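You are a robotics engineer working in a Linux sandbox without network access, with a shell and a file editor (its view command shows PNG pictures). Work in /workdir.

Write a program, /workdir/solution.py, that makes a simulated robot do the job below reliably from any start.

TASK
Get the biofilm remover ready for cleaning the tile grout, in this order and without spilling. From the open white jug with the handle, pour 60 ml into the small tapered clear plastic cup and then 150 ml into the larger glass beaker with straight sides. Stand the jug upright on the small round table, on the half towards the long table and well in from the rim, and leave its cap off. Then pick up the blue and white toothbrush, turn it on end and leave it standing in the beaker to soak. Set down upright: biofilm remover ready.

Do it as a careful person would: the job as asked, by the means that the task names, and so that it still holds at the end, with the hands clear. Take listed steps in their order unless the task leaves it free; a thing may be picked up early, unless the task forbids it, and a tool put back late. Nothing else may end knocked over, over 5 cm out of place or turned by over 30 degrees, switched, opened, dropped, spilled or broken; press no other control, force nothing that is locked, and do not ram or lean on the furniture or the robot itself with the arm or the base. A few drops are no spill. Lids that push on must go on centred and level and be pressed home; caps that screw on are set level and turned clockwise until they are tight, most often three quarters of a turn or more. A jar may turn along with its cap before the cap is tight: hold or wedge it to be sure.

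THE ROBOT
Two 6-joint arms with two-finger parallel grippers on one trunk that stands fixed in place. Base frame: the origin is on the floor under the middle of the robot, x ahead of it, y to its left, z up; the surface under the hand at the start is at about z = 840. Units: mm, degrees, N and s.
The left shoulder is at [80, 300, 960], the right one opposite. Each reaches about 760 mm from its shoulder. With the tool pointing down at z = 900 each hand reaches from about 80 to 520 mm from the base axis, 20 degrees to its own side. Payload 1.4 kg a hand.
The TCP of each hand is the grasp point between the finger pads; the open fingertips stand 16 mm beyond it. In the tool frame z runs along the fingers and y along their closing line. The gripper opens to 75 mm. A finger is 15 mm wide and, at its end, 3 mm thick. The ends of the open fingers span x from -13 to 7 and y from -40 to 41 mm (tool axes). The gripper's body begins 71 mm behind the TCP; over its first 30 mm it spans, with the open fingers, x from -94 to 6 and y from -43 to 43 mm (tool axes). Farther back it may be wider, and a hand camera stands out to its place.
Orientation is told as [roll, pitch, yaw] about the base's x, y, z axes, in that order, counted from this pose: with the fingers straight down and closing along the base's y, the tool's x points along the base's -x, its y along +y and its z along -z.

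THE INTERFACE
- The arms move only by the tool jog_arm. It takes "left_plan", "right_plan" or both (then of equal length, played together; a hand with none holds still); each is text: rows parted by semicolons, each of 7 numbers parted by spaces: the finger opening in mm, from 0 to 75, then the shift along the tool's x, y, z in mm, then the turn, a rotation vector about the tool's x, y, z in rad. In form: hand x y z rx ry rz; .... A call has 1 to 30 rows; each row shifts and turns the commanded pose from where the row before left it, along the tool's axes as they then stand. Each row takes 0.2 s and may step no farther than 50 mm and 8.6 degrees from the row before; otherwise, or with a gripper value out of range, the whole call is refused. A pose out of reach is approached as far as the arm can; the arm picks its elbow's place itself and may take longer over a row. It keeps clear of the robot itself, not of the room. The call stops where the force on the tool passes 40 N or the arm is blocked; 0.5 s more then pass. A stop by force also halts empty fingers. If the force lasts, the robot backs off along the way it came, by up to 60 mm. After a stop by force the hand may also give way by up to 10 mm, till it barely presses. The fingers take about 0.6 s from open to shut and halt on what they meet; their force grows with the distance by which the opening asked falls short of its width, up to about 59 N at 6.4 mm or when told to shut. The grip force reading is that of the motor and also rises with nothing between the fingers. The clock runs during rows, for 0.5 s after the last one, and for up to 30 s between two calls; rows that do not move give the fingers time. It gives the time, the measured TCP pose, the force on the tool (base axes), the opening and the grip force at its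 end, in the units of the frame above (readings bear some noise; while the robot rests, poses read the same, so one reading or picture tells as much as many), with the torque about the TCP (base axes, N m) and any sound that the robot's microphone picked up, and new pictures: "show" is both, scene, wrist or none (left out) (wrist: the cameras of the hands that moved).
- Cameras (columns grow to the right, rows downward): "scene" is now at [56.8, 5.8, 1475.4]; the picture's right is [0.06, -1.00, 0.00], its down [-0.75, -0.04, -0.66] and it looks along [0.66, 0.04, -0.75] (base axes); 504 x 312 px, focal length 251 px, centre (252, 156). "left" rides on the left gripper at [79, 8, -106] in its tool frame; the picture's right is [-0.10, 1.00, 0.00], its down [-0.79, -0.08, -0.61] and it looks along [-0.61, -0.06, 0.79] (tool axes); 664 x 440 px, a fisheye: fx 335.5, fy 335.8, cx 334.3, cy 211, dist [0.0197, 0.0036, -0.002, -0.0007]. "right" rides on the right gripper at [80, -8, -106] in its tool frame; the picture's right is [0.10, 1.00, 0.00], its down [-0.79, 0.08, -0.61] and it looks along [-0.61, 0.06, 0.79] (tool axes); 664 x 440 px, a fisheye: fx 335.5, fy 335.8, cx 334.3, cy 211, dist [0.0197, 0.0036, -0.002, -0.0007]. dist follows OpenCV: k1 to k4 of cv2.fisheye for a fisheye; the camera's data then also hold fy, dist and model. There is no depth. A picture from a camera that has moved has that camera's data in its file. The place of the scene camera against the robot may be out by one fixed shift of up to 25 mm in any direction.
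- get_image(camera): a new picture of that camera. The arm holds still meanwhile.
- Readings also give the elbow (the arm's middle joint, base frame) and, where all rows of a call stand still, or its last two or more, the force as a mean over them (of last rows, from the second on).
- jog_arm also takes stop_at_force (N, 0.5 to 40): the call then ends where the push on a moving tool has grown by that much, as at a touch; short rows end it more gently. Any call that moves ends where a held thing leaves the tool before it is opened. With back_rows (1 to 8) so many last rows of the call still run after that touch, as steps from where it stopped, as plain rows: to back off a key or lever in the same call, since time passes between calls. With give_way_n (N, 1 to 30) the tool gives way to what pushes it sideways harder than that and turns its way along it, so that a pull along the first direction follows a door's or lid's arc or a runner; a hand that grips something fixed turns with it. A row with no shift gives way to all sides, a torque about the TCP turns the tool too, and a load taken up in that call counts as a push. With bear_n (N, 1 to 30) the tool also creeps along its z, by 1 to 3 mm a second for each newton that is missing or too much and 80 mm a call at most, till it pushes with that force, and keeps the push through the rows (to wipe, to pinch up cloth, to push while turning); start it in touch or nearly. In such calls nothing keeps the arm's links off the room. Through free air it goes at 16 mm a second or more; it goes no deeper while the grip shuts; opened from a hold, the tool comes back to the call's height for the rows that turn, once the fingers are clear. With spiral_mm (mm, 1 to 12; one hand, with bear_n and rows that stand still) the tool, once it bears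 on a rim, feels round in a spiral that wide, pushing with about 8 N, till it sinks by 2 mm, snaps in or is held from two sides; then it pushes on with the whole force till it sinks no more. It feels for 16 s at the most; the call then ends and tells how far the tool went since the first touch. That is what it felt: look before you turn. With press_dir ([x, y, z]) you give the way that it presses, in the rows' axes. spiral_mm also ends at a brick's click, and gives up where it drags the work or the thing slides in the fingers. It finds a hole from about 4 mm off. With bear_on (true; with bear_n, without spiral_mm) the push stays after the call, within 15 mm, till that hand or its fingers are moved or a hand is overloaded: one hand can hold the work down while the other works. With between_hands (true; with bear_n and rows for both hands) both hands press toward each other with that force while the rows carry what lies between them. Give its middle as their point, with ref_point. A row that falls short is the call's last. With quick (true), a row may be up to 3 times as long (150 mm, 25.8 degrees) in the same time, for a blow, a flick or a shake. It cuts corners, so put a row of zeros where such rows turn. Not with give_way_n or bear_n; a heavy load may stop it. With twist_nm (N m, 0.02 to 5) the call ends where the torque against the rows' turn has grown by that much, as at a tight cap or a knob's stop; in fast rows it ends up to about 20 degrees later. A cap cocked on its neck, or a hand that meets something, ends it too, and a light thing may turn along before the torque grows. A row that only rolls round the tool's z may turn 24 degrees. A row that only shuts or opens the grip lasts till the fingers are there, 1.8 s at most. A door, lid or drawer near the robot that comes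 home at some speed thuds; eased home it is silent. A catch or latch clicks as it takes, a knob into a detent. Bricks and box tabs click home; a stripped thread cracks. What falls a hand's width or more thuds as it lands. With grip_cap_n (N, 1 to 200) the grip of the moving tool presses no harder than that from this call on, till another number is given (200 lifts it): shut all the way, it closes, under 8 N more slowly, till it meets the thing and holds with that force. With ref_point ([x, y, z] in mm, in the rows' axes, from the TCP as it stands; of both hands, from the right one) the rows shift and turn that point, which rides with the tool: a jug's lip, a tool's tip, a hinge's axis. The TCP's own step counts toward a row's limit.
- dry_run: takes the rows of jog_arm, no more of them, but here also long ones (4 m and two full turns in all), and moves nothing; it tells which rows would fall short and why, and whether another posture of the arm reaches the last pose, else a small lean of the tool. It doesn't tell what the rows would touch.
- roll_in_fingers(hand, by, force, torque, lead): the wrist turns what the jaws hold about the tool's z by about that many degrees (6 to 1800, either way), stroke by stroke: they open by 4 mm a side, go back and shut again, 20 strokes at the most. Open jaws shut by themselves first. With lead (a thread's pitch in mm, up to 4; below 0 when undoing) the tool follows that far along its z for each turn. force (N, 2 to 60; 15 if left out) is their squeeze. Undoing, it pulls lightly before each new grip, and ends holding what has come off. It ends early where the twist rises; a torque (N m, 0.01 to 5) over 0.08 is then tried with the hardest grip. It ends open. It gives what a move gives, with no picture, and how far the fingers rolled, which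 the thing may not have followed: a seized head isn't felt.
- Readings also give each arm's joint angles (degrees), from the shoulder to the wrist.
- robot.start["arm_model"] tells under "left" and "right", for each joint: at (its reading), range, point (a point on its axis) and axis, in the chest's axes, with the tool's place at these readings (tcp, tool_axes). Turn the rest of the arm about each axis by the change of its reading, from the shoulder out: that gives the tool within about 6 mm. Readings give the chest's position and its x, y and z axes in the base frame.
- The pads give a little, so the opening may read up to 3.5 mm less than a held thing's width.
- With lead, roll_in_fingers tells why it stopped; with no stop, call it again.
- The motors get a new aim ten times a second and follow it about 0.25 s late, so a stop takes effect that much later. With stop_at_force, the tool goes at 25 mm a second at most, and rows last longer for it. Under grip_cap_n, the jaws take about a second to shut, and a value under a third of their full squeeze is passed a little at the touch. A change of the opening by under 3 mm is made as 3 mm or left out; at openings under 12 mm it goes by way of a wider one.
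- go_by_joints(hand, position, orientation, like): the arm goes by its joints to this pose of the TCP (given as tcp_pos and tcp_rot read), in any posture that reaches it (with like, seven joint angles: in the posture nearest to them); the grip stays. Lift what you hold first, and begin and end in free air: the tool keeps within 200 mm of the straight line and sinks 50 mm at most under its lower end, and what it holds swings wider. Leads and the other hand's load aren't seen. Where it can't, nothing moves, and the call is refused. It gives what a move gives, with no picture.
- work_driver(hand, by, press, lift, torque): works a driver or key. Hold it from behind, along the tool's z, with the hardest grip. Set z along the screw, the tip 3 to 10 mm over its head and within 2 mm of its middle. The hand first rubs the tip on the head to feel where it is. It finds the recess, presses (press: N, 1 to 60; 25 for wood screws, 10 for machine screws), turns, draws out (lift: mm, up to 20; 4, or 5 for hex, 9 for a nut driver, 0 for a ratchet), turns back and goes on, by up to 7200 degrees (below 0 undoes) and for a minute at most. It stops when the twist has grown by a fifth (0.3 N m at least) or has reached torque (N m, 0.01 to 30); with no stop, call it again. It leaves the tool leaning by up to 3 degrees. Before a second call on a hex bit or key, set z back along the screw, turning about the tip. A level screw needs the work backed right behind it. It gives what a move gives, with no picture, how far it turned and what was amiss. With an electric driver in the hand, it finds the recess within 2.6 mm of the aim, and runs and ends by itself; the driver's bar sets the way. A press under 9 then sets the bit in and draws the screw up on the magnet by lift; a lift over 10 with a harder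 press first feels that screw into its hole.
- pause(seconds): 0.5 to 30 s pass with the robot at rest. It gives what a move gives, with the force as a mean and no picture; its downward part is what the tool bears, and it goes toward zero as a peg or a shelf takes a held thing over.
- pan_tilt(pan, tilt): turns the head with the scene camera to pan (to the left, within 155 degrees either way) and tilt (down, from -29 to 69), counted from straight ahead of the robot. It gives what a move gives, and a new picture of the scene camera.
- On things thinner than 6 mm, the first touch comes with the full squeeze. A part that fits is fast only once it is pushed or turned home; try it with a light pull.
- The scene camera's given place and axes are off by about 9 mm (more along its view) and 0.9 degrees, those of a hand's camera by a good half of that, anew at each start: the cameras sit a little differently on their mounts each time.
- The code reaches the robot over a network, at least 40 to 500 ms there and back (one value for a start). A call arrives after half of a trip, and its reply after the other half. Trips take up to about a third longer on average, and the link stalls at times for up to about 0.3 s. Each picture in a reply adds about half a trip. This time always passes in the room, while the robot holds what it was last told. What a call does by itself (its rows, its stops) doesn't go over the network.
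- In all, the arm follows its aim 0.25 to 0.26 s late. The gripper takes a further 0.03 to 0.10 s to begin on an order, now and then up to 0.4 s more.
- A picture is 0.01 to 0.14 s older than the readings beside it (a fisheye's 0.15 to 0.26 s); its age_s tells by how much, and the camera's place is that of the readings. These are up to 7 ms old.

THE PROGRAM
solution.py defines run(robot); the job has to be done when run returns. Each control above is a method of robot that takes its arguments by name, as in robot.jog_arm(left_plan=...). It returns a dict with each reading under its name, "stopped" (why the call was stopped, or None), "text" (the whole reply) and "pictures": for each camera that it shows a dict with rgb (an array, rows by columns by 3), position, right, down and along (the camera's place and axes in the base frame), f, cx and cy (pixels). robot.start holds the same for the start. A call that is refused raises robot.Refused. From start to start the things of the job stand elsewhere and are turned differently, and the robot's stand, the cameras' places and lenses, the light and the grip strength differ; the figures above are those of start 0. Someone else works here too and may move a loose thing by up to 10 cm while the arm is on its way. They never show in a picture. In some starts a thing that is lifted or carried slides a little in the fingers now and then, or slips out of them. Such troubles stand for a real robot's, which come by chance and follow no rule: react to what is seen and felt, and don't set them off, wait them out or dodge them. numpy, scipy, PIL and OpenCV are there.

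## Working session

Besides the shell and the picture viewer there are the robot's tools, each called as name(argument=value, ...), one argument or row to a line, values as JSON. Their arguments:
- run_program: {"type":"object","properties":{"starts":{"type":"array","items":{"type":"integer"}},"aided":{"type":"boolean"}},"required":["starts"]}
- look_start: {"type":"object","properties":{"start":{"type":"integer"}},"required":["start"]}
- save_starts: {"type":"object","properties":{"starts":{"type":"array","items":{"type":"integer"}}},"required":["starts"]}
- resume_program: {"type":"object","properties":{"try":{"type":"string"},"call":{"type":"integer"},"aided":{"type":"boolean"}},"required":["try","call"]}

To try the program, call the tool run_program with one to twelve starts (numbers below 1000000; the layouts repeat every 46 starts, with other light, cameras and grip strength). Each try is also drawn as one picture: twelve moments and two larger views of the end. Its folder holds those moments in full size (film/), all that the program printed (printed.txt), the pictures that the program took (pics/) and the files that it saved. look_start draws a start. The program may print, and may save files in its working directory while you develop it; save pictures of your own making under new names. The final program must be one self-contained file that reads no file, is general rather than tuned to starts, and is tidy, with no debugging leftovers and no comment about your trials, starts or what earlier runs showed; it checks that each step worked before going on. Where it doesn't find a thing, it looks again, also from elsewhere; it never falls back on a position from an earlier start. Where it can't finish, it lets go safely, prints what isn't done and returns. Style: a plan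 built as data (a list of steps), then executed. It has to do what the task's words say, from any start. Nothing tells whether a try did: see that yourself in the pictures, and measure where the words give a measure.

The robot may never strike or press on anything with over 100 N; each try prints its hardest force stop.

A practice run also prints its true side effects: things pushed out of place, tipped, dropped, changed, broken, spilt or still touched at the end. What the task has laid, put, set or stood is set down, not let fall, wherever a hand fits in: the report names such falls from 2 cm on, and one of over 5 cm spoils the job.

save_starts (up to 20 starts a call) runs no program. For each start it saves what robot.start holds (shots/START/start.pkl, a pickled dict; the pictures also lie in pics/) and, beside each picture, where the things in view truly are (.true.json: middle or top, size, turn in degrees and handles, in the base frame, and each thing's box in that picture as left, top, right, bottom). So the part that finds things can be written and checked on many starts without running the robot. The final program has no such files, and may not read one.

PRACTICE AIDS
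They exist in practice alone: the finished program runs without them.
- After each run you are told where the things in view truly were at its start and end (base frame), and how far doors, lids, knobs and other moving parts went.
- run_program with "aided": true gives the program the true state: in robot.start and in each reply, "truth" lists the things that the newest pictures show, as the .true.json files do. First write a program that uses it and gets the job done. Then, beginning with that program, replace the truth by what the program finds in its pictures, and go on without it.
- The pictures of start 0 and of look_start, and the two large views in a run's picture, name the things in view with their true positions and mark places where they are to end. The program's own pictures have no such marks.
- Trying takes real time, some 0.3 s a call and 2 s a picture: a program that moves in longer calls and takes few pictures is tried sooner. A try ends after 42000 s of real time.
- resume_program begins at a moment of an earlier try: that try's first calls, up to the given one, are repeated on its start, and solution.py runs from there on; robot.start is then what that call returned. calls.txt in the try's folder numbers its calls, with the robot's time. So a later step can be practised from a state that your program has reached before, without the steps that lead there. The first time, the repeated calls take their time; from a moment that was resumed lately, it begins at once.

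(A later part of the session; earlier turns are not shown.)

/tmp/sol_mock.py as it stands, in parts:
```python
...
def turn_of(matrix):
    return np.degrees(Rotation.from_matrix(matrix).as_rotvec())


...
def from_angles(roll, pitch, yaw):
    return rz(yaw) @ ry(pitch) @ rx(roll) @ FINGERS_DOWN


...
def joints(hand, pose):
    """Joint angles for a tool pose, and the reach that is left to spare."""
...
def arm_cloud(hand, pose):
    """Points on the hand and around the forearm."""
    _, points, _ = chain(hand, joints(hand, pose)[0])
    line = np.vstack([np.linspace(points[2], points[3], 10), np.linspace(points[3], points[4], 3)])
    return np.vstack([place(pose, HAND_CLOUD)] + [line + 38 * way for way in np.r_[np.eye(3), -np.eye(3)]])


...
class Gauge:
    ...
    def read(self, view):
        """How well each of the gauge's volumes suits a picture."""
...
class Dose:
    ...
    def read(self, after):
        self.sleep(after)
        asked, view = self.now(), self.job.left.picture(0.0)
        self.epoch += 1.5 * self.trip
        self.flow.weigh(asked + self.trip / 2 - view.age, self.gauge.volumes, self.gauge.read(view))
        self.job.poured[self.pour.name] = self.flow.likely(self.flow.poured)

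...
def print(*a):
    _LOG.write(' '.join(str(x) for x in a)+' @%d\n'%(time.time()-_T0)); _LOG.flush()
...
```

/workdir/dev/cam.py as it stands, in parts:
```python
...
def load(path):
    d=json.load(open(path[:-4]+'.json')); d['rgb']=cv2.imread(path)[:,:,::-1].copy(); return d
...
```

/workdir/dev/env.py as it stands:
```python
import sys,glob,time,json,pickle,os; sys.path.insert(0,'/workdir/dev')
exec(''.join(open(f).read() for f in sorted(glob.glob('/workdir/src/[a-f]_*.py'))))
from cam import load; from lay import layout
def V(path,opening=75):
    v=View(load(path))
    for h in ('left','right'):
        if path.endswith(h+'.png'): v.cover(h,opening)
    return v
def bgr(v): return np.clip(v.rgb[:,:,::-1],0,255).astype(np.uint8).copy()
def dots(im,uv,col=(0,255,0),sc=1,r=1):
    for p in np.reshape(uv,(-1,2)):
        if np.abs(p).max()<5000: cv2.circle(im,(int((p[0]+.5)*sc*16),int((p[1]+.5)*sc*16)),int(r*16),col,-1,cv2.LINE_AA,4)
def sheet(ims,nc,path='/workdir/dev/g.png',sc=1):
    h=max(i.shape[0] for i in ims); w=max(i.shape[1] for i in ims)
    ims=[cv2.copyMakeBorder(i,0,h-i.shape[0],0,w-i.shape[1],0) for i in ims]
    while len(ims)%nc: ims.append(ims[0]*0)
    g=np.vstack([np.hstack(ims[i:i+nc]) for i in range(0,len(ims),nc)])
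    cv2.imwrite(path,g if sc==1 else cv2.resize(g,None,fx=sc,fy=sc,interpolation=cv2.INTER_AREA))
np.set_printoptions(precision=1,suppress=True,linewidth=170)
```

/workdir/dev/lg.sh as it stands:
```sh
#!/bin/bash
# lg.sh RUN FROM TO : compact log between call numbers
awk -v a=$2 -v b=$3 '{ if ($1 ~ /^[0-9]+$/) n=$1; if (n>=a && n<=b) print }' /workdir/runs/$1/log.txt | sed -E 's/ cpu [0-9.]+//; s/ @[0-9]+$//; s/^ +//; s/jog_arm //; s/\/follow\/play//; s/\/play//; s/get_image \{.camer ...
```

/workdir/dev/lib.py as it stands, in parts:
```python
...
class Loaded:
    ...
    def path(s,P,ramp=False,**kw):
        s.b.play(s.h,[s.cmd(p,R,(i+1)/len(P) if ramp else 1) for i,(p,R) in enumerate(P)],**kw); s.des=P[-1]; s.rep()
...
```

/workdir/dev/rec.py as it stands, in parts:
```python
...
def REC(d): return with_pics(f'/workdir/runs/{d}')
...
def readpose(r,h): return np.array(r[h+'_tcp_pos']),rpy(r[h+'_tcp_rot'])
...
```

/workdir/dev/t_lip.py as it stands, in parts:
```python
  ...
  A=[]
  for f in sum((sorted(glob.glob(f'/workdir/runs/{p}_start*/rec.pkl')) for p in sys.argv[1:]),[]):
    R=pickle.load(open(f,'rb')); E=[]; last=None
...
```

```bash
cd /workdir; dev/lg.sh 032_start110 128 330 150 | grep -v "locate jug\|see_load True\|IMG right carry\|nudge" | head -150
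```

```text
128 IMG left find_vessels/look_at/look/picture
. register 0.96 1.59 turn [1.8 2. 0.5] shift [-5.4 22.9 -0.4]
. search cup 0.15 err [-29.8 -54. ] 
. find cup True err [-29.8 -54. ] 
129 t=235.3 left travel/steer [572.2, 44.6, 1051.3] w 74.9 
130 t=236.5 pause right g/watch/wait [609.8, -89.0, 1010.3] w 60.7 
131 IMG left g/watch/look/picture
. register 1.00 0.85 turn [1.3 1.7 0.3] shift [-2.3 19.8 -5.6]
. misses cup ## MISSED
. misses beaker False
132 t=240.4 left travel/steer [466.1, -79.9, 984.4] w 74.9 
133 IMG left find_vessels/look_at/look/picture
. register 0.95 1.97 turn [1.7 2.1 -0.4] shift [-3.6 19.6 -4.3]
134 t=244.0 left travel/steer [534.3, 32.8, 995.4] w 74.9 
135 IMG left find_vessels/look_at/look/picture
. register 0.86 1.68 turn [1.6 1.8 0.5] shift [-5.2 22. -2.4]
. search cup 0.14 err [-16.7 -82.2] 
. find cup True err [-16.7 -82.2] 
136 t=248.8 left travel/steer [599.1, 38.6, 1020.3] w 74.9 
137 t=249.9 pause right g/watch/wait [610.1, -88.8, 1009.8] w 60.7 
138 IMG left g/watch/look/picture
. register 1.00 1.00 turn [1.2 1.7 0.2] shift [-1.1 21.8 -7.3]
. misses cup ## MISSED
. misses beaker False
139 t=254.5 left travel/steer [455.2, -98.0, 1005.7] w 74.9 
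140 IMG left find_vessels/look_at/look/picture
. register 1.00 1.51 turn [1.7 1.8 -0.3] shift [-3.8 18.6 -5.1]
141 t=258.0 left travel/steer [542.9, 4.6, 1006.0] w 74.9 
142 IMG left find_vessels/look_at/look/picture
. register 0.97 1.36 turn [1.7 1.9 0.3] shift [-5.8 23.2 -1.2]
. search cup 0.17 err [-25.3 -62.2] 
. find cup False 
. search cup 0.17 err [-25.3 -62.2] 
. find cup False 
## TROUBLE the cup was not found again
143 t=264.3 left travel/steer [309.6, 352.2, 1033.8] w 74.9 
144 t=266.4 go_by_joints right <genexpr>/turn_joints/jump [608.2, -90.7, 1004.7] w 60.7 
146 t=267.8 go_by_joints right <genexpr>/turn_joints/jump [652.2, -79.4, 1085.2] w 51.8 
## DROPPED
147 t=269.4 pause right put_down/let_go/wait [652.8, -77.8, 1094.7] w 0.0 
148 t=271.0 right let_go/grip [652.8, -77.7, 1094.7] w 74.6 
149 t=272.8 right follow/steer [594.2, -154.1, 1119.4] w 74.6 
150 t=273.6 left travel/steer [308.2, 351.9, 1032.5] w 74.9 
151 t=278.4 right travel/steer [252.2, -513.7, 1041.6] w 74.6 
152 t=279.5 pan_tilt right _att2/attempt/survey [252.2, -513.7, 1041.6] w 74.6 
. find_table [699.5 -187.1 840. ] 45 0.96
. search pail 0.72 err [12.5 7.9] 
. find pail True err [12.5 7.9] 
. search jug 0.98 err [13.2 6.6] -1
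. find jug True err [13.2 6.6] -1
. search brush 1.59 err [11.4 8.8] -0
. find brush True err [11.4 8.8] -0
. search cap 0.52 err [-0.8 9.3] 
. find cap True err [-0.8 9.3] 
153 t=287.5 left travel/steer [531.7, 53.2, 1017.7] w 74.9 
154 IMG left survey/look_at/look/picture
. register 0.86 1.63 turn [1.4 1.7 0.2] shift [4.5 18.9 -1.4]
155 t=290.8 left travel/steer [471.9, -13.7, 1008.1] w 74.9 
156 IMG left survey/look_at/look/picture
. register 0.78 1.88 turn [1.5 2.1 -0.3] shift [4.4 17.1 -2. ]
157 t=296.2 left travel/steer [300.4, 359.2, 1034.2] w 74.9 
. search beaker 0.36 err [9.9 9.7] 
. find beaker True err [9.9 9.7] 
. search cup 0.12 err [-161.3 -405.3] 
. find cup True err [-161.3 -405.3] 
158 t=302.9 right travel/steer [554.6, -198.7, 1022.3] w 74.6 
159 IMG right see/look_at/look/picture
. register 0.97 2.78 turn [1.2 0.3 -2.8] shift [3.4 2.7 -0.2]
. search jug 0.86 err [4.1 8.2] -1
. find jug True err [4. 8.2] -1
160 t=320.7 right travel/steer [613.0, -198.2, 993.1] w 74.6 
161 t=321.7 right follow/steer [614.2, -202.8, 976.8] w 74.6 
162 IMG right grasp_jug/g/close_look/picture
. close_look True offset [-1.8 -5.6 -12.7]
163 t=323.6 right follow/steer [625.9, -173.3, 963.4] w 74.6 
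164 t=324.4 right settle/steer [627.1, -173.5, 964.5] w 74.6 
165 IMG right grasp_jug/g/close_look/picture
. close_look True offset [-0.2 -4.6 -12.2]
166 t=326.1 right settle/steer [627.3, -172.7, 965.3] w 74.6 
167 t=326.9 right settle/steer [625.7, -172.8, 964.5] w 74.6 
168 t=328.8 right follow/steer [654.5, -103.8, 963.2] w 74.6 
169 t=330.2 right grasp_jug/grip [658.2, -104.6, 965.3] w 60.7 
170 IMG right grasp_jug/g/see_load/picture
171 t=331.7 go_by_joints right <genexpr>/turn_joints/jump [665.0, -93.1, 1054.3] w 61.2 
## DROPPED
172 t=333.2 pause right attempt/let_go/wait [665.6, -90.2, 1066.7] w 0.0 
173 t=334.8 right let_go/grip [666.2, -90.2, 1070.3] w 74.9 
174 t=336.6 right follow/steer [631.5, -180.6, 1092.7] w 74.9 
175 t=337.4 left travel/steer [304.0, 357.0, 1032.1] w 74.9 
176 t=342.6 right travel/steer [254.2, -515.4, 1041.5] w 74.9 
177 t=343.7 pan_tilt right _att2/attempt/survey [254.2, -515.3, 1041.4] w 74.9 
. find_table [699.5 -187.1 840. ] 45 0.97
. search pail 0.69 err [13.1 8.2] 
. find pail True err [13.1 8.2] 
. search jug 0.92 err [12.6 6.5] -0
. find jug True err [12.6 6.5] -0
. search brush 1.60 err [10.9 9.4] -0
. find brush True err [10.9 9.4] -0
. search cap 0.51 err [-1.1 9.5] 
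. find cap True err [-1.1 9.5] 
178 t=352.0 left travel/steer [527.7, 58.9, 1014.5] w 74.9 
179 IMG left survey/look_at/look/picture
. register 0.85 1.55 turn [1.6 1.9 0.7] shift [0.7 19.6 2.4]
180 t=355.2 left travel/steer [474.7, -16.0, 1006.2] w 74.9 
181 IMG left survey/look_at/look/picture
. register 0.81 1.83 turn [1.6 2.4 -0. ] shift [2.3 17.2 0.6]
182 t=360.7 left travel/steer [303.0, 357.6, 1031.7] w 74.9 
. search beaker 0.32 err [9.6 11.4] 
. find beaker True err [9.6 11.4] 
. search cup 0.12 err [-170.8 -400. ] 
. find cup True err [-170.8 -400. ] 
183 t=367.4 right travel/steer [569.1, -205.5, 1024.1] w 74.9 
184 IMG right see/look_at/look/picture
. register 0.89 2.85 turn [1.3 0.3 -2.5] shift [4.9 2.9 -1.1]
. search jug 0.88 err [2.5 8. ] -0
. find jug True err [2.3 7.8] -0
185 t=383.0 right travel/steer [630.5, -207.3, 993.9] w 74.9 
186 t=384.0 right follow/steer [630.9, -210.4, 979.6] w 74.9 
187 IMG right grasp_jug/g/close_look/picture
. close_look True offset [-0.5 1.1 -11.9]
188 t=385.9 right follow/steer [638.2, -187.0, 960.9] w 74.9 
189 t=386.7 right settle/steer [642.2, -186.4, 965.2] w 74.9 
190 IMG right grasp_jug/g/close_look/picture
. close_look True offset [0.4 -1.5 -10.6]
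191 t=388.2 right settle/steer [641.6, -182.0, 963.5] w 74.9 
192 t=389.0 right settle/steer [639.5, -182.3, 961.3] w 74.9 
193 t=390.6 right follow/steer [666.6, -112.5, 964.0] w 74.9 
194 t=392.0 right grasp_jug/grip [669.5, -113.8, 964.9] w 60.7 
195 IMG right grasp_jug/g/see_load/picture
196 t=393.6 go_by_joints right <genexpr>/turn_joints/jump [673.0, -110.3, 1002.4] w 60.7 
198 t=401.8 left travel/steer [445.4, -226.3, 989.3] w 74.9 
199 t=403.0 pause right g/watch/wait [673.1, -109.4, 998.7] w 60.5 
200 IMG left g/watch/look/picture
. register 0.97 0.51 turn [3.3 1.6 1.3] shift [-12.4 19.6 -4.1]
. misses cup ## MISSED
. misses beaker False
201 t=405.3 left travel/steer [409.9, -194.5, 1036.7] w 74.9 
202 t=406.1 go_by_joints left steer/jump [410.3, -194.4, 1036.3] w 74.9 
203 t=406.9 go_by_joints left look_at/travel/jump [410.5, -194.3, 1036.2] w 74.9 
204 t=408.3 left travel/steer [361.4, -167.8, 1085.7] w 74.9 
205 t=409.1 go_by_joints left steer/jump [361.8, -167.4, 1085.8] w 74.9 
206 t=409.9 go_by_joints left look_at/travel/jump [361.9, -167.1, 1085.5] w 74.9 
207 t=410.7 left travel/steer [357.1, -166.9, 1086.9] w 74.9 
208 t=411.5 go_by_joints left steer/jump [357.4, -166.6, 1087.2] w 74.9 
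209 t=412.3 go_by_joints left look_at/travel/jump [357.8, -166.3, 1087.2] w 74.9 
## TROUBLE the left arm does not get where it should
210 t=416.9 left travel/steer [311.6, 360.4, 1036.3] w 74.9 
211 t=418.8 go_by_joints right <genexpr>/turn_joints/jump [671.7, -108.9, 1000.0] w 60.5 
213 t=420.2 go_by_joints right <genexpr>/turn_joints/jump [690.2, -91.4, 1002.1] w 60.5 
214 t=421.1 go_by_joints right <genexpr>/turn_joints/jump [700.9, -78.4, 1010.9] w 60.5 
```

```bash
cd /workdir; cat > /tmp/a.py <<'E'
exec(open('/workdir/dev/rec.py').read())
np.set_printoptions(precision=1,suppress=True,linewidth=160)
p=np.array([652.7702409105566, -129.99920016777673, 1066.0047587992053]); R=from_angles(-79.43642915470996, -47.4728462464662, 52.53315345652578)
print(joints('right',(p,R)))
R_=REC('032_start110')
print(R_[60].keys())
for r in R_:
    if 58<=r['n']<=76 and 'right_tcp_pos' in r:
        a=r.get('args') or {}
        q=joints('right',readpose(r,'right'))
        c=joints('right',(np.array(a['position']),from_angles(*a['orientation']))) if 'position' in a else None
        print(r['n'],q[0],round(q[1],1),'| cmd',c and c[0],c and round(c[1],1), r.get('right_joint angles'))
E
python3 /tmp/a.py; grep -n "sure" src/d_things.py
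```

```text
(array([ 30.5,  48.7,  54.3,   1. ,  59.4, -29.9]), 32.00845475382238)
dict_keys(['stopped', 'time_s', 'left_tcp_pos', 'left_tcp_rot', 'left_force', 'left_moment', 'left_width', 'left_finger_force', 'left_joint angles', 'left_elbow', 'right_tcp_pos', 'right_tcp_rot', 'right_force', 'right_moment', 'right_width', 'right_finger_force', 'right_joint angles', 'right_elbow', 'chest position', 'chest axes', 'head pan, tilt', 'truth', 'n', 'call', 'args', 'stack', 'real', 'places', 'table', 'fix', 'grip', 'brush_grip', 'tag'])
59 [20.9 30.9 84.2 -3.5 32.2 11.3] 94.5 | cmd [ 21.2  28.5  80.7 -12.4  34.1  11.6] 85.5 [21.0, 30.9, 0.0, 84.2, -3.4, 122.3, 11.3]
61 [24.3 36.8 73.4  5.3 40.4 -0.4] 68.2 | cmd [24.5 34.2 70.2 -2.5 43.1 -1.8] 61.2 [24.3, 36.8, 0.0, 73.4, 5.2, 130.3, -0.4]
63 [ 27.5  43.3  64.8   8.   48.2 -12.3] 50.2 | cmd [ 27.7  40.9  61.5   1.7  51.8 -15.1] 44.2 [27.5, 43.3, 0.0, 64.8, 8.0, 138.2, -12.3]
66 [ 28.8  47.3  61.    7.3  51.4 -19.1] 43.3 | cmd [ 29.1  44.8  57.9   1.4  55.6 -22.5] 37.9 [28.8, 47.2, 0.0, 61.2, 7.2, 141.3, -19.1]
68 [ 29.4  49.   59.4   6.1  53.5 -23. ] 40.3 | cmd [ 29.8  46.8  56.1   1.2  57.5 -26.2] 34.9 [29.4, 49.1, 0.0, 59.3, 6.1, 143.5, -23.0]
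70 [ 29.5  49.8  58.2   6.   54.2 -24.3] 38.3 | cmd [ 30.1  47.8  55.2   1.1  58.4 -28. ] 33.4 [29.5, 49.9, 0.0, 58.0, 6.1, 144.3, -24.3]
72 [ 29.5  49.8  58.1   6.1  54.2 -23.9] 38.2 | cmd [ 30.1  47.6  55.2   1.8  58.4 -27. ] 33.3 [29.5, 49.8, 0.0, 58.1, 6.1, 144.2, -24.0]
74 [25.3 40.4 68.8  5.7 44.8 -5.1] 58.3 | cmd [25.  35.3 67.3 -2.2 46.4 -6.7] 55.2 [25.3, 40.4, 0.0, 68.8, 5.7, 134.8, -5.1]
76 [20.4 31.9 81.9 -0.7 32.2 12.3] 88.5 | cmd [ 20.4  27.   79.6 -10.9  33.7  12.5] 82.8 [20.4, 31.8, 0.0, 81.9, -0.7, 122.2, 12.3]
67:    round, coloured, posts, sure, weight, step = True, False, (), 0.3, 1.0, 7.0
78:    sure, step = 0.2, 4.0
101:    posts, sure, step = [(0, 116, 190)], 0.42, 12.0
120:    posts, sure, weight = [(0, 22, 22)], 0.35, 0.5
127:    round, posts, sure, step = False, [(-34, 37, 190), (0, 34, 190), (34, 37, 196)], 0.55, 12.0
161:    round, coloured, posts, sure, weight = False, True, [(x, 11, 17) for x in range(-85, 86, 17)], 1.15, 0.35
175:    round, coloured, sure = False, True, 0.9
```

```bash
cd /workdir; cat > /tmp/a.py <<'E'
exec(open('/workdir/dev/rec.py').read())
import glob,re,pickle,os
np.set_printoptions(precision=1,suppress=True,linewidth=160)
for f in sorted(glob.glob('runs/0[0-3]*/log.txt')):
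    seen=set()
    for l in open(f,errors='ignore'):
        if 'REFUSED go_by' in l and "'hand': 'right'" in l:
            try:
                a=eval(l[l.index('{'):l.rindex('}')+1]); 
            except Exception as e: continue
            k=tuple(np.round(a['position']))
            if k in seen: continue
            seen.add(k)
            q,s=joints('right',(np.array(a['position']),from_angles(*a['orientation'])))
            print(f[5:-8],l.split()[0],q,round(s,1),l[l.index('joints')+7:l.index('{')][:50])
ok=[]
for d in sorted(glob.glob('runs/03[0-2]*')+glob.glob('runs/02[5-9]*')):
    if not os.path.exists(d+'/rec.pkl'): continue
    try: R=pickle.load(open(d+'/rec.pkl','rb'))
    except Exception: continue
    for r in R:
        a=r.get('args') or {}
        if r.get('call')=='go_by_joints' and a.get('hand')=='right' and 'right_tcp_pos' in r:
            q=joints('right',(np.array(a['position']),from_angles(*a['orientation'])))[0]
            dist=cKDTree(arm_cloud('left',readpose(r,'left'))).query(arm_cloud('right',(np.array(a['position']),from_angles(*a['orientation']))))[0].min()
            ok.append(np.r_[q,dist])
ok=np.array(ok); print(len(ok)); m=ok[:,4]>56; print(ok[m][np.argsort(ok[m][:,5])][::max(1,m.sum()//25)])
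print('nearest', np.sort(ok[:,6])[:30])
R=REC('032_start110'); r=[x for x in R if x['n']==66][0]
p=np.array([652.7702409105566, -129.99920016777673, 1066.0047587992053]); Rr=from_angles(-79.43642915470996, -47.4728462464662, 52.53315345652578)
print('refused dist',cKDTree(arm_cloud('left',readpose(r,'left'))).query(arm_cloud('right',(p,Rr)))[0].min())
E
python3 /tmp/a.py 2>&1 | tail -60
```

```text
023_start33 3 [29.2 55.5 24.4  8.9 13.7 49.2] 2.2 it found no way there; nothing moved 
023_start33 12 [ 28.7  23.5 112.1 -82.1  36.4 -27.3] 178.5 it found no way there; nothing moved 
024_start2 72 [23.2 58.2 17.6  9.5  5.8 46.4] 0.3 it found no way there; nothing moved 
024_start9 49 [  6.4  47.5  77.5 -64.4 -58.3 -26.3] 77.8 it found no way there; nothing moved 
032_start110 65 [ 30.5  48.7  54.3   1.   59.4 -29.9] 32.0 it found no way there; nothing moved 
2674
[[ 43.6  57.2  63.8 -35.5  57.9 -88.3  42.3]
 [ 45.3  45.5  84.1 -34.4  64.8 -74.2  47. ]
 [ 45.1  44.7  83.9 -32.7  65.4 -67.   45.7]
 [ 43.5  52.7  62.5 -39.6  58.7 -56.9  34.9]
 [ 42.7  48.6  67.8 -38.5  56.3 -50.8  45.6]
 [ 27.7  45.8  78.1 -29.8  56.5 -45.4  54.3]
 [ 40.   59.9  43.  -19.   59.6 -42.5  52. ]
 [ 44.6  49.4  59.8 -13.5  58.9 -38.4  49.7]
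 [ 41.3  57.5  42.4  -6.7  64.9 -36.2  56.1]
 [ 38.7  37.1  82.7 -23.4  56.4 -32.6  42.2]
 [ 52.8  52.5  53.   -4.3  76.7 -30.2  64.7]
 [ 41.3  49.3  55.4   7.6  70.2 -28.3  48.4]
 [ 41.2  38.2  75.2 -10.4  63.5 -26.5  53.4]
 [ 52.6  47.7  56.8  -4.2  72.9 -22.2  81.3]
 [ 44.   26.6  90.3 -22.2  57.  -17.8  98.9]
 [ 38.9  32.5  81.2 -44.3  57.7  -9.3 140.8]
 [ 39.3  49.7  73.3 -45.4  66.   -1.1 255.5]
 [ 29.7  47.2  85.  -37.8  61.    5.3 347.7]
 [ 29.1  17.6 110.8 -35.   66.8  16.1 354.5]
 [ 27.4  46.8  68.8 -20.1  57.6  19.3 358. ]
 [ 31.4  35.3  84.5 -17.4  64.8  20.7 316.8]
 [ 37.4  33.4  87.5 -25.5  57.3  22.1 279.8]
 [ 27.3  23.4  98.2 -19.6  78.3  22.7 360.6]
 [ 35.4  29.5  75.4   5.9  66.9  30.6 317.4]
 [ 19.6  34.6  70.9  11.5  74.3  38.5 163.4]
 [ 25.9  59.3  15.   59.4  77.   46.6 357.7]]
nearest [12.3 13.  13.2 14.9 18.3 18.8 19.1 19.1 22.3 22.8 23.7 24.7 24.7 24.9 25.7 26.3 26.4 26.5 26.6 26.8 28.3 28.5 28.6 28.6 28.7 29.  29.7 29.7 30.3 30.3]
refused dist 8.991968095624795
```

```bash
cd /workdir; cat > /tmp/a.py <<'E'
exec(open('/workdir/dev/rec.py').read())
import glob,re,pickle,os
np.set_printoptions(precision=1,suppress=True,linewidth=200)
for d in sorted(glob.glob('runs/032*')):
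    R=pickle.load(open(d+'/rec.pkl','rb'))
    last=None; out=[]
    for i,r in enumerate(R):
        st=r.get('stack') or ''
        st=st if isinstance(st,str) else '/'.join(st)
        if r.get('call')=='pause' and 'watch' in st and r.get('grip') is not None: plan=r
        if r.get('call')=='go_by_joints' and 'tip' in st.split('/') and 'right_tcp_pos' in r:
            if last is None or r['n']-last>15:
                rd=readpose(r,'right'); off,tw=r['fix']['right']; tp=(rd[0]+off,rd[1]@tw); o0,t0=plan['fix']['right']
                a=r['args']; qc=joints('right',(np.array(a['position']),from_angles(*a['orientation'])))[0]
                print(d[9:],r['n'],'spare read %.0f true-terms %.0f planfix %.0f'%(joints('right',rd)[1],joints('right',tp)[1],joints('right',(tp[0]-o0,tp[1]@t0.T))[1]),'off',off,'tw',turn_of(rd[1]@tw@rd[1].T),'| plan off',o0,'tw',turn_of(rd[1]@t0@rd[1].T),'elbow cmd %.0f'%qc[2])
            last=r['n']
E
python3 /tmp/a.py 2>&1 | tail -60
```

```text
(no output)
```

```bash
cd /workdir; cat dev/hooks.py | head -80; dev/lg.sh 032_start131 40 130 140 | grep -v "locate jug\|IMG right carry\|nudge" | head -120
```

```text
# ======================= development hooks (never in the final program)
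import os, sys, time, pickle, threading, traceback
_wd=threading.Timer(WATCHDOG,lambda: os._exit(3)); _wd.daemon=True; _wd.start()
_T0=time.time(); _LOG=open('log.txt','w'); _REC=[]
np.set_printoptions(precision=1,suppress=True,linewidth=200)
def print(*a):
    _LOG.write(' '.join(str(x) for x in a)+' @%d\n'%(time.time()-_T0)); _LOG.flush()
TRUE=dict(pail=None,jug='biofilm remover jug',beaker='lab beaker',cup='dosing cup',brush='toothbrush',cap='jug cap')
class Spy:
    def __init__(s,robot):
        s._r=robot; s.start=robot.start; s.Refused=robot.Refused; s.n=0; s.truth={}; s.seen={}; s.eat(robot.start); s.job=None; pickle.dump(robot.start,open('start.pkl','wb'))
    def eat(s,r):
        for t in r.get('truth') or []: s.truth[t['name']]=t; s.seen[t['name']]=s.n
    def __getattr__(s,name):
        f=getattr(s._r,name)
        def call(**k):
            s.n+=1
            assert s.n<1500
            try: r=f(**k)
            except s.Refused as e:
                _REC.append(dict(n=s.n,call=name,args=k,refused=str(e),stack=[])); print('%3d REFUSED'%s.n,name,e,k if name!='jog_arm' else ''); raise
            s.eat(r); s.last=r
            st=[x.name for x in traceback.extract_stack()[:-1] if x.name not in('<module>','call','run','_run')][-5:]
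            rec={kk:v for kk,v in r.items() if kk not in('pictures','text')}; rec.update(n=s.n,call=name,args=k,stack=st,real=time.time()-_T0)
            j=s.job
            if j is not None: rec.update(places=dict(j.places),table=j.table,fix={a.hand:(a.offset,a.twist) for a in(j.left,j.right)},grip=j.load and j.load.grip,brush_grip=j.brush_grip,tag=getattr(j,'tag',None))
            _REC.append(rec)
            if s.n%4==0: s.dump()
            h=k.get('hand') or k.get('camera') or ('left' if 'left_plan' in k else 'right'); h=h if h!='scene' else 'right'
            if 'time_s' not in r: print('%3d %s %s'%(s.n,name,k),'/'.join(st[-4:])); return r
            print('%3d t=%.1f %s %s'%(s.n,r['time_s'],name,h),'/'.join(st[-3:]),r[h+'_tcp_pos'],'w',r[h+'_width'],'F',r[h+'_force'],('STOPPED '+str(r['stopped'])) if r.get('stopped') else '')
            return r
        return call
    def dump(s): pickle.dump(_REC,open('rec.pkl','wb'))
def true_pose(spy,name):
    if name=='pail': return on_table(np.array(spy.truth['pail handle']['pivot'])),rz(0)
    t=spy.truth[TRUE[name]]
    return on_table(t['centre']),rz(t['yaw']+180*(name=='jug'))
def true_jug(spy,R0):
    t=spy.truth[TRUE['jug']]; c=np.array(t['centre']); hv=np.array(t['handles'][0])-c
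    def res(w):
        R=turn(w)@R0
        return np.r_[R@[-28.5,0,84]-hv,1.5*wrap(bearing(-R[:,0])-t['yaw']),1.5*(math.degrees(math.acos(min(1,R[2,2])))-t['tilt'])]
    R=turn(least_squares(res,np.zeros(3)+1e-2).x)@R0
    return c-R@[0,0,98],R
_init=Job.__init__
def _init2(s,robot): _init(s,robot); robot.job=s
Job.__init__=_init2
_move=Load.move
def _move2(s,jug,borne=1.0):
    try: return _move(s,jug,borne)
    finally:
        p=s.pose; print('      load err',p[0]-jug[0],turn_of(p[1]@jug[1].T),'dq',joints('right',s.arm.read)[0]-joints('right',s.arm.as_read(compose(jug,s.grip)))[0],'borne',borne)
Load.move=_move2
_run=run
def run(robot):
    spy=Spy(robot)
    try: _run(spy)
    except BaseException: print('## EXC',traceback.format_exc())
    finally: spy.dump(); print('## END')
40 IMG right grasp_jug/g/close_look/picture
. close_look True offset [-21.5 -8.7 13.8]
41 t=104.7 right follow/steer [564.4, -199.2, 953.0] w 74.9 
42 t=105.7 right settle/steer [566.1, -197.4, 952.7] w 74.9 
43 IMG right grasp_jug/g/close_look/picture
. close_look True offset [-14.2 -7.3 15. ]
44 t=107.9 right settle/steer [562.3, -198.2, 947.5] w 74.9 
45 t=109.0 right settle/steer [559.9, -198.4, 952.1] w 74.9 
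46 t=110.9 right follow/steer [629.1, -176.6, 952.2] w 74.9 
47 t=112.6 right grasp_jug/grip [629.0, -176.3, 951.7] w 60.3 
48 IMG right grasp_jug/g/see_load/picture
. see_load True grip [-15.5 -0.7 120.9] pivot [-0.5 2.3 0.2]
49 t=114.8 go_by_joints right <genexpr>/turn_joints/jump [631.7, -177.1, 976.8] w 60.3 
. see_load True grip [-15.3 -0.6 129.3] pivot [-0.4 2.7 0.6]
## pour ('cup', 60.0)
51 t=120.3 left travel/steer [617.1, 119.6, 1026.3] w 74.9 
52 t=121.7 pause right g/watch/wait [632.4, -176.8, 979.4] w 60.3 
53 IMG left g/watch/look/picture
. register 0.99 2.13 turn [-3.2 0.5 0.2] shift [-7.4 10.4 -4.8]
. misses cup False
. misses beaker False
. locate cup 0.61 moved [-3.5 4.5 2.7] turn 
. watch ## WATCH cup az 130 dist 338 high 187
. prepare ## PLAN cup side 70 heading -3 lip z 112 onset 69.1 grip [-15.3 -0.6 129.3]
54 t=125.3 go_by_joints right <genexpr>/turn_joints/jump [632.6, -177.5, 992.2] w 60.3 
. see_load True grip [-15.4 -0.4 130.2] pivot [-0.5 2.6 1. ]
56 t=127.4 go_by_joints right <genexpr>/turn_joints/jump [632.2, -138.5, 1008.7] w 60.3 
. see_load True grip [-15.4 -0.3 129.8] pivot [-0.5 2.3 1.2]
58 t=130.3 go_by_joints right <genexpr>/turn_joints/jump [676.3, -111.3, 1074.0] w 0.0 STOPPED stopped (right hand): the held thing left the
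## DROPPED
59 t=132.2 pause right attempt/let_go/wait [676.3, -111.5, 1074.0] w 0.0 
60 t=134.0 right let_go/grip [676.1, -111.8, 1074.0] w 74.9 
61 t=136.1 right follow/steer [579.3, -116.3, 1087.3] w 74.9 
62 t=139.6 left travel/steer [299.4, 368.9, 1037.8] w 74.9 
63 t=144.3 right travel/steer [263.4, -509.7, 1012.5] w 74.9 
64 t=145.7 pan_tilt right _att2/attempt/survey [263.8, -510.1, 1012.6] w 74.9 
. find_table [694.8 -197.3 840. ] 45 1.00
. search pail 0.76 err [8.1 -3. ] 
. find pail True err [8.1 -3. ] 
. search jug 0.90 err [8.3 -3.4] -0
. find jug True err [8.3 -3.4] -0
. search brush 1.89 err [6. -0.4] -1
. find brush True err [6. -0.4] -1
. search cap 0.56 err [-2.7 -0.5] 
. find cap True err [-2.7 -0.5] 
65 t=154.2 left travel/steer [521.8, 69.1, 1019.0] w 74.9 
66 IMG left survey/look_at/look/picture
. register 0.83 2.02 turn [-3. 0.8 1.6] shift [1.8 13.3 -0.1]
67 t=158.3 left travel/steer [467.7, -17.3, 1010.1] w 74.9 
68 IMG left survey/look_at/look/picture
. register 0.83 1.86 turn [-3.3 1.1 1.3] shift [-2. 8.2 -1.6]
69 t=164.2 left travel/steer [294.9, 367.9, 1036.9] w 74.9 
. search beaker 0.26 err [7.2 1.4] 
. find beaker True err [7.2 1.4] 
. search cup 0.27 err [5.1 2. ] 
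. find cup True err [5.1 2. ] 
70 t=171.1 right travel/steer [506.0, -145.8, 1009.4] w 74.9 
71 IMG right see/look_at/look/picture
. register 1.00 2.73 turn [0.8 -2.5 -0.8] shift [11.5 5.2 -2.7]
. search jug 0.99 err [-8.7 -6. ] -1
. find jug True err [-8.8 -6. ] -1
72 t=185.2 right travel/steer [502.5, -161.7, 990.7] w 74.9 
73 t=186.3 right follow/steer [501.6, -161.6, 989.4] w 74.9 
74 IMG right grasp_jug/g/close_look/picture
. close_look True offset [-21.1 -7.4 17.2]
75 t=189.3 right follow/steer [544.2, -151.4, 943.2] w 74.9 
76 t=190.3 right settle/steer [549.5, -153.5, 947.8] w 74.9 
77 IMG right grasp_jug/g/close_look/picture
. close_look True offset [-22.1 -4.4 9.6]
78 t=192.5 right settle/steer [551.7, -154.5, 949.2] w 74.9 
79 t=193.6 right settle/steer [550.8, -156.3, 956.3] w 74.9 
80 t=195.5 right follow/steer [626.0, -154.8, 962.6] w 74.9 
81 t=197.1 right grasp_jug/grip [626.7, -154.6, 962.8] w 60.1 
82 IMG right grasp_jug/g/see_load/picture
. see_load True grip [-9. 0.5 125.4] pivot [-1.2 0.7 0. ]
83 t=199.2 go_by_joints right <genexpr>/turn_joints/jump [633.5, -154.0, 983.0] w 60.1 
. see_load True grip [-5.7 -0.8 122. ] pivot [-0.3 3.1 -0.2]
85 t=204.9 left travel/steer [601.0, 107.9, 1050.7] w 74.9 
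86 t=206.4 pause right g/watch/wait [633.8, -153.4, 986.0] w 60.1 
87 IMG left g/watch/look/picture
. register 0.98 1.65 turn [-3.4 0.3 0.3] shift [-10. 8.2 -6.3]
. misses cup False
. misses beaker False
. locate cup 0.63 moved [-2.9 3.8 3.7] turn 
. watch ## WATCH cup az 135 dist 342 high 214
. prepare ## PLAN cup side 65 heading 3 lip z 105 onset 67.2 grip [-5.7 -0.8 122. ]
88 t=209.9 go_by_joints right <genexpr>/turn_joints/jump [630.9, -154.1, 992.4] w 60.1 
. see_load True grip [-5.8 -0.8 122. ] pivot [-0.3 3. 0. ]
90 t=212.0 go_by_joints right <genexpr>/turn_joints/jump [651.9, -138.9, 1006.2] w 60.1 
91 t=213.2 go_by_joints right <genexpr>/turn_joints/jump [662.3, -122.7, 997.1] w 60.1 
. see_load True grip [-5.7 -0.7 122.8] pivot [-0.3 3.1 0.1]
93 t=215.3 go_by_joints right <genexpr>/turn_joints/jump [680.0, -104.7, 995.8] w 60.1 
94 t=216.6 go_by_joints right <genexpr>/turn_joints/jump [694.2, -95.5, 994.0] w 60.1 
95 t=217.8 go_by_joints right <genexpr>/turn_joints/jump [696.2, -90.2, 973.9] w 60.1 
96 t=219.0 go_by_joints right <genexpr>/turn_joints/jump [696.9, -87.7, 993.5] w 60.1 
97 IMG right attempt/pour/aim_lip/picture
98 IMG left attempt/pour/aim_lip/picture
. see_load True grip [-5.5 -0.6 126.1] pivot [-0.3 3.2 0.2]
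. is_gone False -0.011
. locate cup 0.72 moved [-18.4 -5.9 -10.7] turn 
. fuse [8.1 -1.8 -19. ] from [array([13.7, -13.5, -30.3]), array([18.4, 5.9, 10.7])]
. sight_lip ## LIP cup true lip-vessel [8.9 -14.7 151.1] believed-true [-4.9 9.1 13.9] tilt 46.0 true 47.3 turn err [-0.1 -3.1 1.9]
99 t=222.1 go_by_joints right <genexpr>/turn_joints/jump [703.3, -86.7, 1006.3] w 60.1 
100 IMG right attempt/pour/aim_lip/picture
101 IMG left attempt/pour/aim_lip/picture
. see_load True grip [-5.7 -0.7 124.5] pivot [-0.3 3. 0.1]
. is_gone False -0.011
. locate cup 0.66 moved [0.9 1.8 7.2] turn 
. fuse [-6.8 -6.5 -7.3] from [array([-2.4, -13.3, -9.5]), array([-0.9, -1.8, -7.2])]
. sight_lip ## LIP cup true lip-vessel [2. -15.2 194.4] believed-true [-4.5 3.1 -8.5] tilt 43.2 true 42.2 turn err [-1.5 -1. 1.4]
102 t=225.4 go_by_joints right <genexpr>/turn_joints/jump [682.1, -96.2, 939.4] w 60.1 
103 IMG right attempt/pour/aim_lip/picture
104 IMG left attempt/pour/aim_lip/picture
. see_load True grip [-5.6 -0.6 128.2] pivot [-0.3 3. 0.4]
. is_gone False -0.009
. locate cup 0.00 moved [0. 0. 0.] turn 
. fuse [4.5 -1.8 5.9] from [array([10.8, -8.3, 4.1])]
. sight_lip ## LIP cup true lip-vessel [-6.5 -21.6 105. ] believed-true [-4. 3.2 0.5] tilt 61.2 true 61.3 turn err [-0.6 -1.7 1.6]
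105 t=228.5 pause right dose/__init__/wait [687.3, -93.1, 953.9] w 60.1 
106 IMG left pour/dose/__init__/picture
```

```bash
cd /workdir; cat > /tmp/a.py <<'E'
exec(open('/workdir/dev/rec.py').read())
import glob,re,pickle,os
np.set_printoptions(precision=0,suppress=True,linewidth=200)
for d in sorted(glob.glob('runs/032*')):
    R=pickle.load(open(d+'/rec.pkl','rb'))
    last=None; out=[]
    for i,r in enumerate(R):
        st=r.get('stack') or []
        if r.get('call')=='pause' and 'watch' in st and r.get('grip') is not None: plan=r
        if r.get('call')=='pause' and '__init__' in st:
            if last is None or r['n']-last>10:
                r2=[x for x in R[i:] if x.get('call')=='go_by_joints' and 'right_tcp_pos' in x][1]
                rd=readpose(r2,'right'); off,tw=r2['fix']['right']; tp=(rd[0]+off,rd[1]@tw); o0,t0=plan['fix']['right']
                a=r2['args']; qc=joints('right',(np.array(a['position']),from_angles(*a['orientation'])))[0]
                print(d[9:],r['n'],'spare read %.0f true-terms %.0f planfix %.0f'%(joints('right',rd)[1],joints('right',tp)[1],joints('right',(tp[0]-o0,tp[1]@t0.T))[1]),'off',off,'tw',turn_of(rd[1]@tw@rd[1].T),'| plan off',o0,'tw',turn_of(rd[1]@t0@rd[1].T),'elbow cmd %.0f'%qc[2])
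            last=r['n']
E
python3 /tmp/a.py 2>&1 | tail -60
```

```text
start101 73 spare read 1 true-terms 12 planfix 1 off [ -2. -11.  -3.] tw [-1. -1.  0.] | plan off [-3. -4. -3.] tw [-1. -2.  0.] elbow cmd 15
start101 128 spare read 143 true-terms 144 planfix 135 off [ 0. -3.  3.] tw [-2. -1. -0.] | plan off [ -2. -11.  -3.] tw [-1. -1.  0.] elbow cmd 99
start105 198 spare read 44 true-terms 30 planfix 50 off [  7.  -8. -27.] tw [-0.  5. -3.] | plan off [ 20.   6. -26.] tw [ 2.  1. -5.] elbow cmd 58
start105 261 spare read 172 true-terms 153 planfix 158 off [ 21.  -4. -26.] tw [-2.  4. -2.] | plan off [  7.  -8. -27.] tw [-0.  4. -4.] elbow cmd 107
start119 70 spare read 23 true-terms 23 planfix 21 off [ -0.   0. -26.] tw [-5.  4.  2.] | plan off [ -3.   4. -32.] tw [-4.  1. -0.] elbow cmd 45
start119 141 spare read 135 true-terms 127 planfix 127 off [  9.   0. -29.] tw [-6.  5.  0.] | plan off [ -0.   0. -26.] tw [-6.  1.  0.] elbow cmd 96
start122 60 spare read 7 true-terms 18 planfix 8 off [-1. -6. -8.] tw [ 0. -0.  2.] | plan off [-3. -1. -5.] tw [ 1. -1.  2.] elbow cmd 29
start122 159 spare read 189 true-terms 186 planfix 185 off [ 1.  1. -5.] tw [ 0. -0. -1.] | plan off [-2. -0. -4.] tw [-1.  0. -1.] elbow cmd 113
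start125 57 spare read 34 true-terms 22 planfix 27 off [  9.  -5. -11.] tw [-1.  4.  0.] | plan off [ 1. -9. -8.] tw [ 0.  2. -2.] elbow cmd 53
start125 119 spare read 188 true-terms 183 planfix 189 off [ 2. -0. -9.] tw [-4.  4. -3.] | plan off [  9.  -5. -11.] tw [-3.  3. -1.] elbow cmd 112
start131 105 spare read 0 true-terms 39 planfix -4 off [-19. -13.  -8.] tw [ 1. -2.  3.] | plan off [-22.  -4.  10.] tw [ 3. -3.  5.] elbow cmd 15
start131 163 spare read 157 true-terms 167 planfix 136 off [-13.  -0.  15.] tw [-1. -1. -0.] | plan off [-19. -13.  -8.] tw [ 1. -1.  3.] elbow cmd 104
start135 47 spare read 123 true-terms 123 planfix 122 off [-10.   6. -12.] tw [ 2. -0. -4.] | plan off [  4.  -4. -17.] tw [ 3. -2.  0.] elbow cmd 93
start135 98 spare read 53 true-terms 49 planfix 57 off [-9.  6. -2.] tw [ 1. -0. -2.] | plan off [-10.   6. -12.] tw [ 1. -1. -4.] elbow cmd 65
start92 89 spare read 23 true-terms 28 planfix 14 off [-4.  2. -3.] tw [-1.  2.  3.] | plan off [-3. -4.  1.] tw [-2. -0.  4.] elbow cmd 46
start92 157 spare read 129 true-terms 136 planfix 132 off [-2. -0. -1.] tw [-3.  1.  3.] | plan off [-4.  2. -3.] tw [-3.  2.  2.] elbow cmd 94
start94 70 spare read 4 true-terms 10 planfix -6 off [ -3.   3. -10.] tw [ 2. -1.  0.] | plan off [-4. -3. -5.] tw [ 2. -3.  1.] elbow cmd 26
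start94 124 spare read 166 true-terms 167 planfix 165 off [ -2.  -1. -12.] tw [ 3.  1. -0.] | plan off [ -3.   3. -10.] tw [2. 0. 1.] elbow cmd 106
start95 141 spare read 103 true-terms 104 planfix 94 off [ 2.  6. -9.] tw [4. 5. 2.] | plan off [-3. -8. -4.] tw [7. 4. 2.] elbow cmd 85
start95 195 spare read 57 true-terms 55 planfix 56 off [ 2.  8. -3.] tw [4. 1. 2.] | plan off [ 2.  6. -9.] tw [5. 3. 2.] elbow cmd 66
start99 88 spare read 137 true-terms 107 planfix 111 off [11. 16. -7.] tw [-1.  2. -4.] | plan off [ -2.   7. -14.] tw [-0. -1. -2.] elbow cmd 96
start99 139 spare read 99 true-terms 78 planfix 113 off [13.  3. -6.] tw [-1.  3. -1.] | plan off [11. 16. -7.] tw [-2.  2. -4.] elbow cmd 84
```

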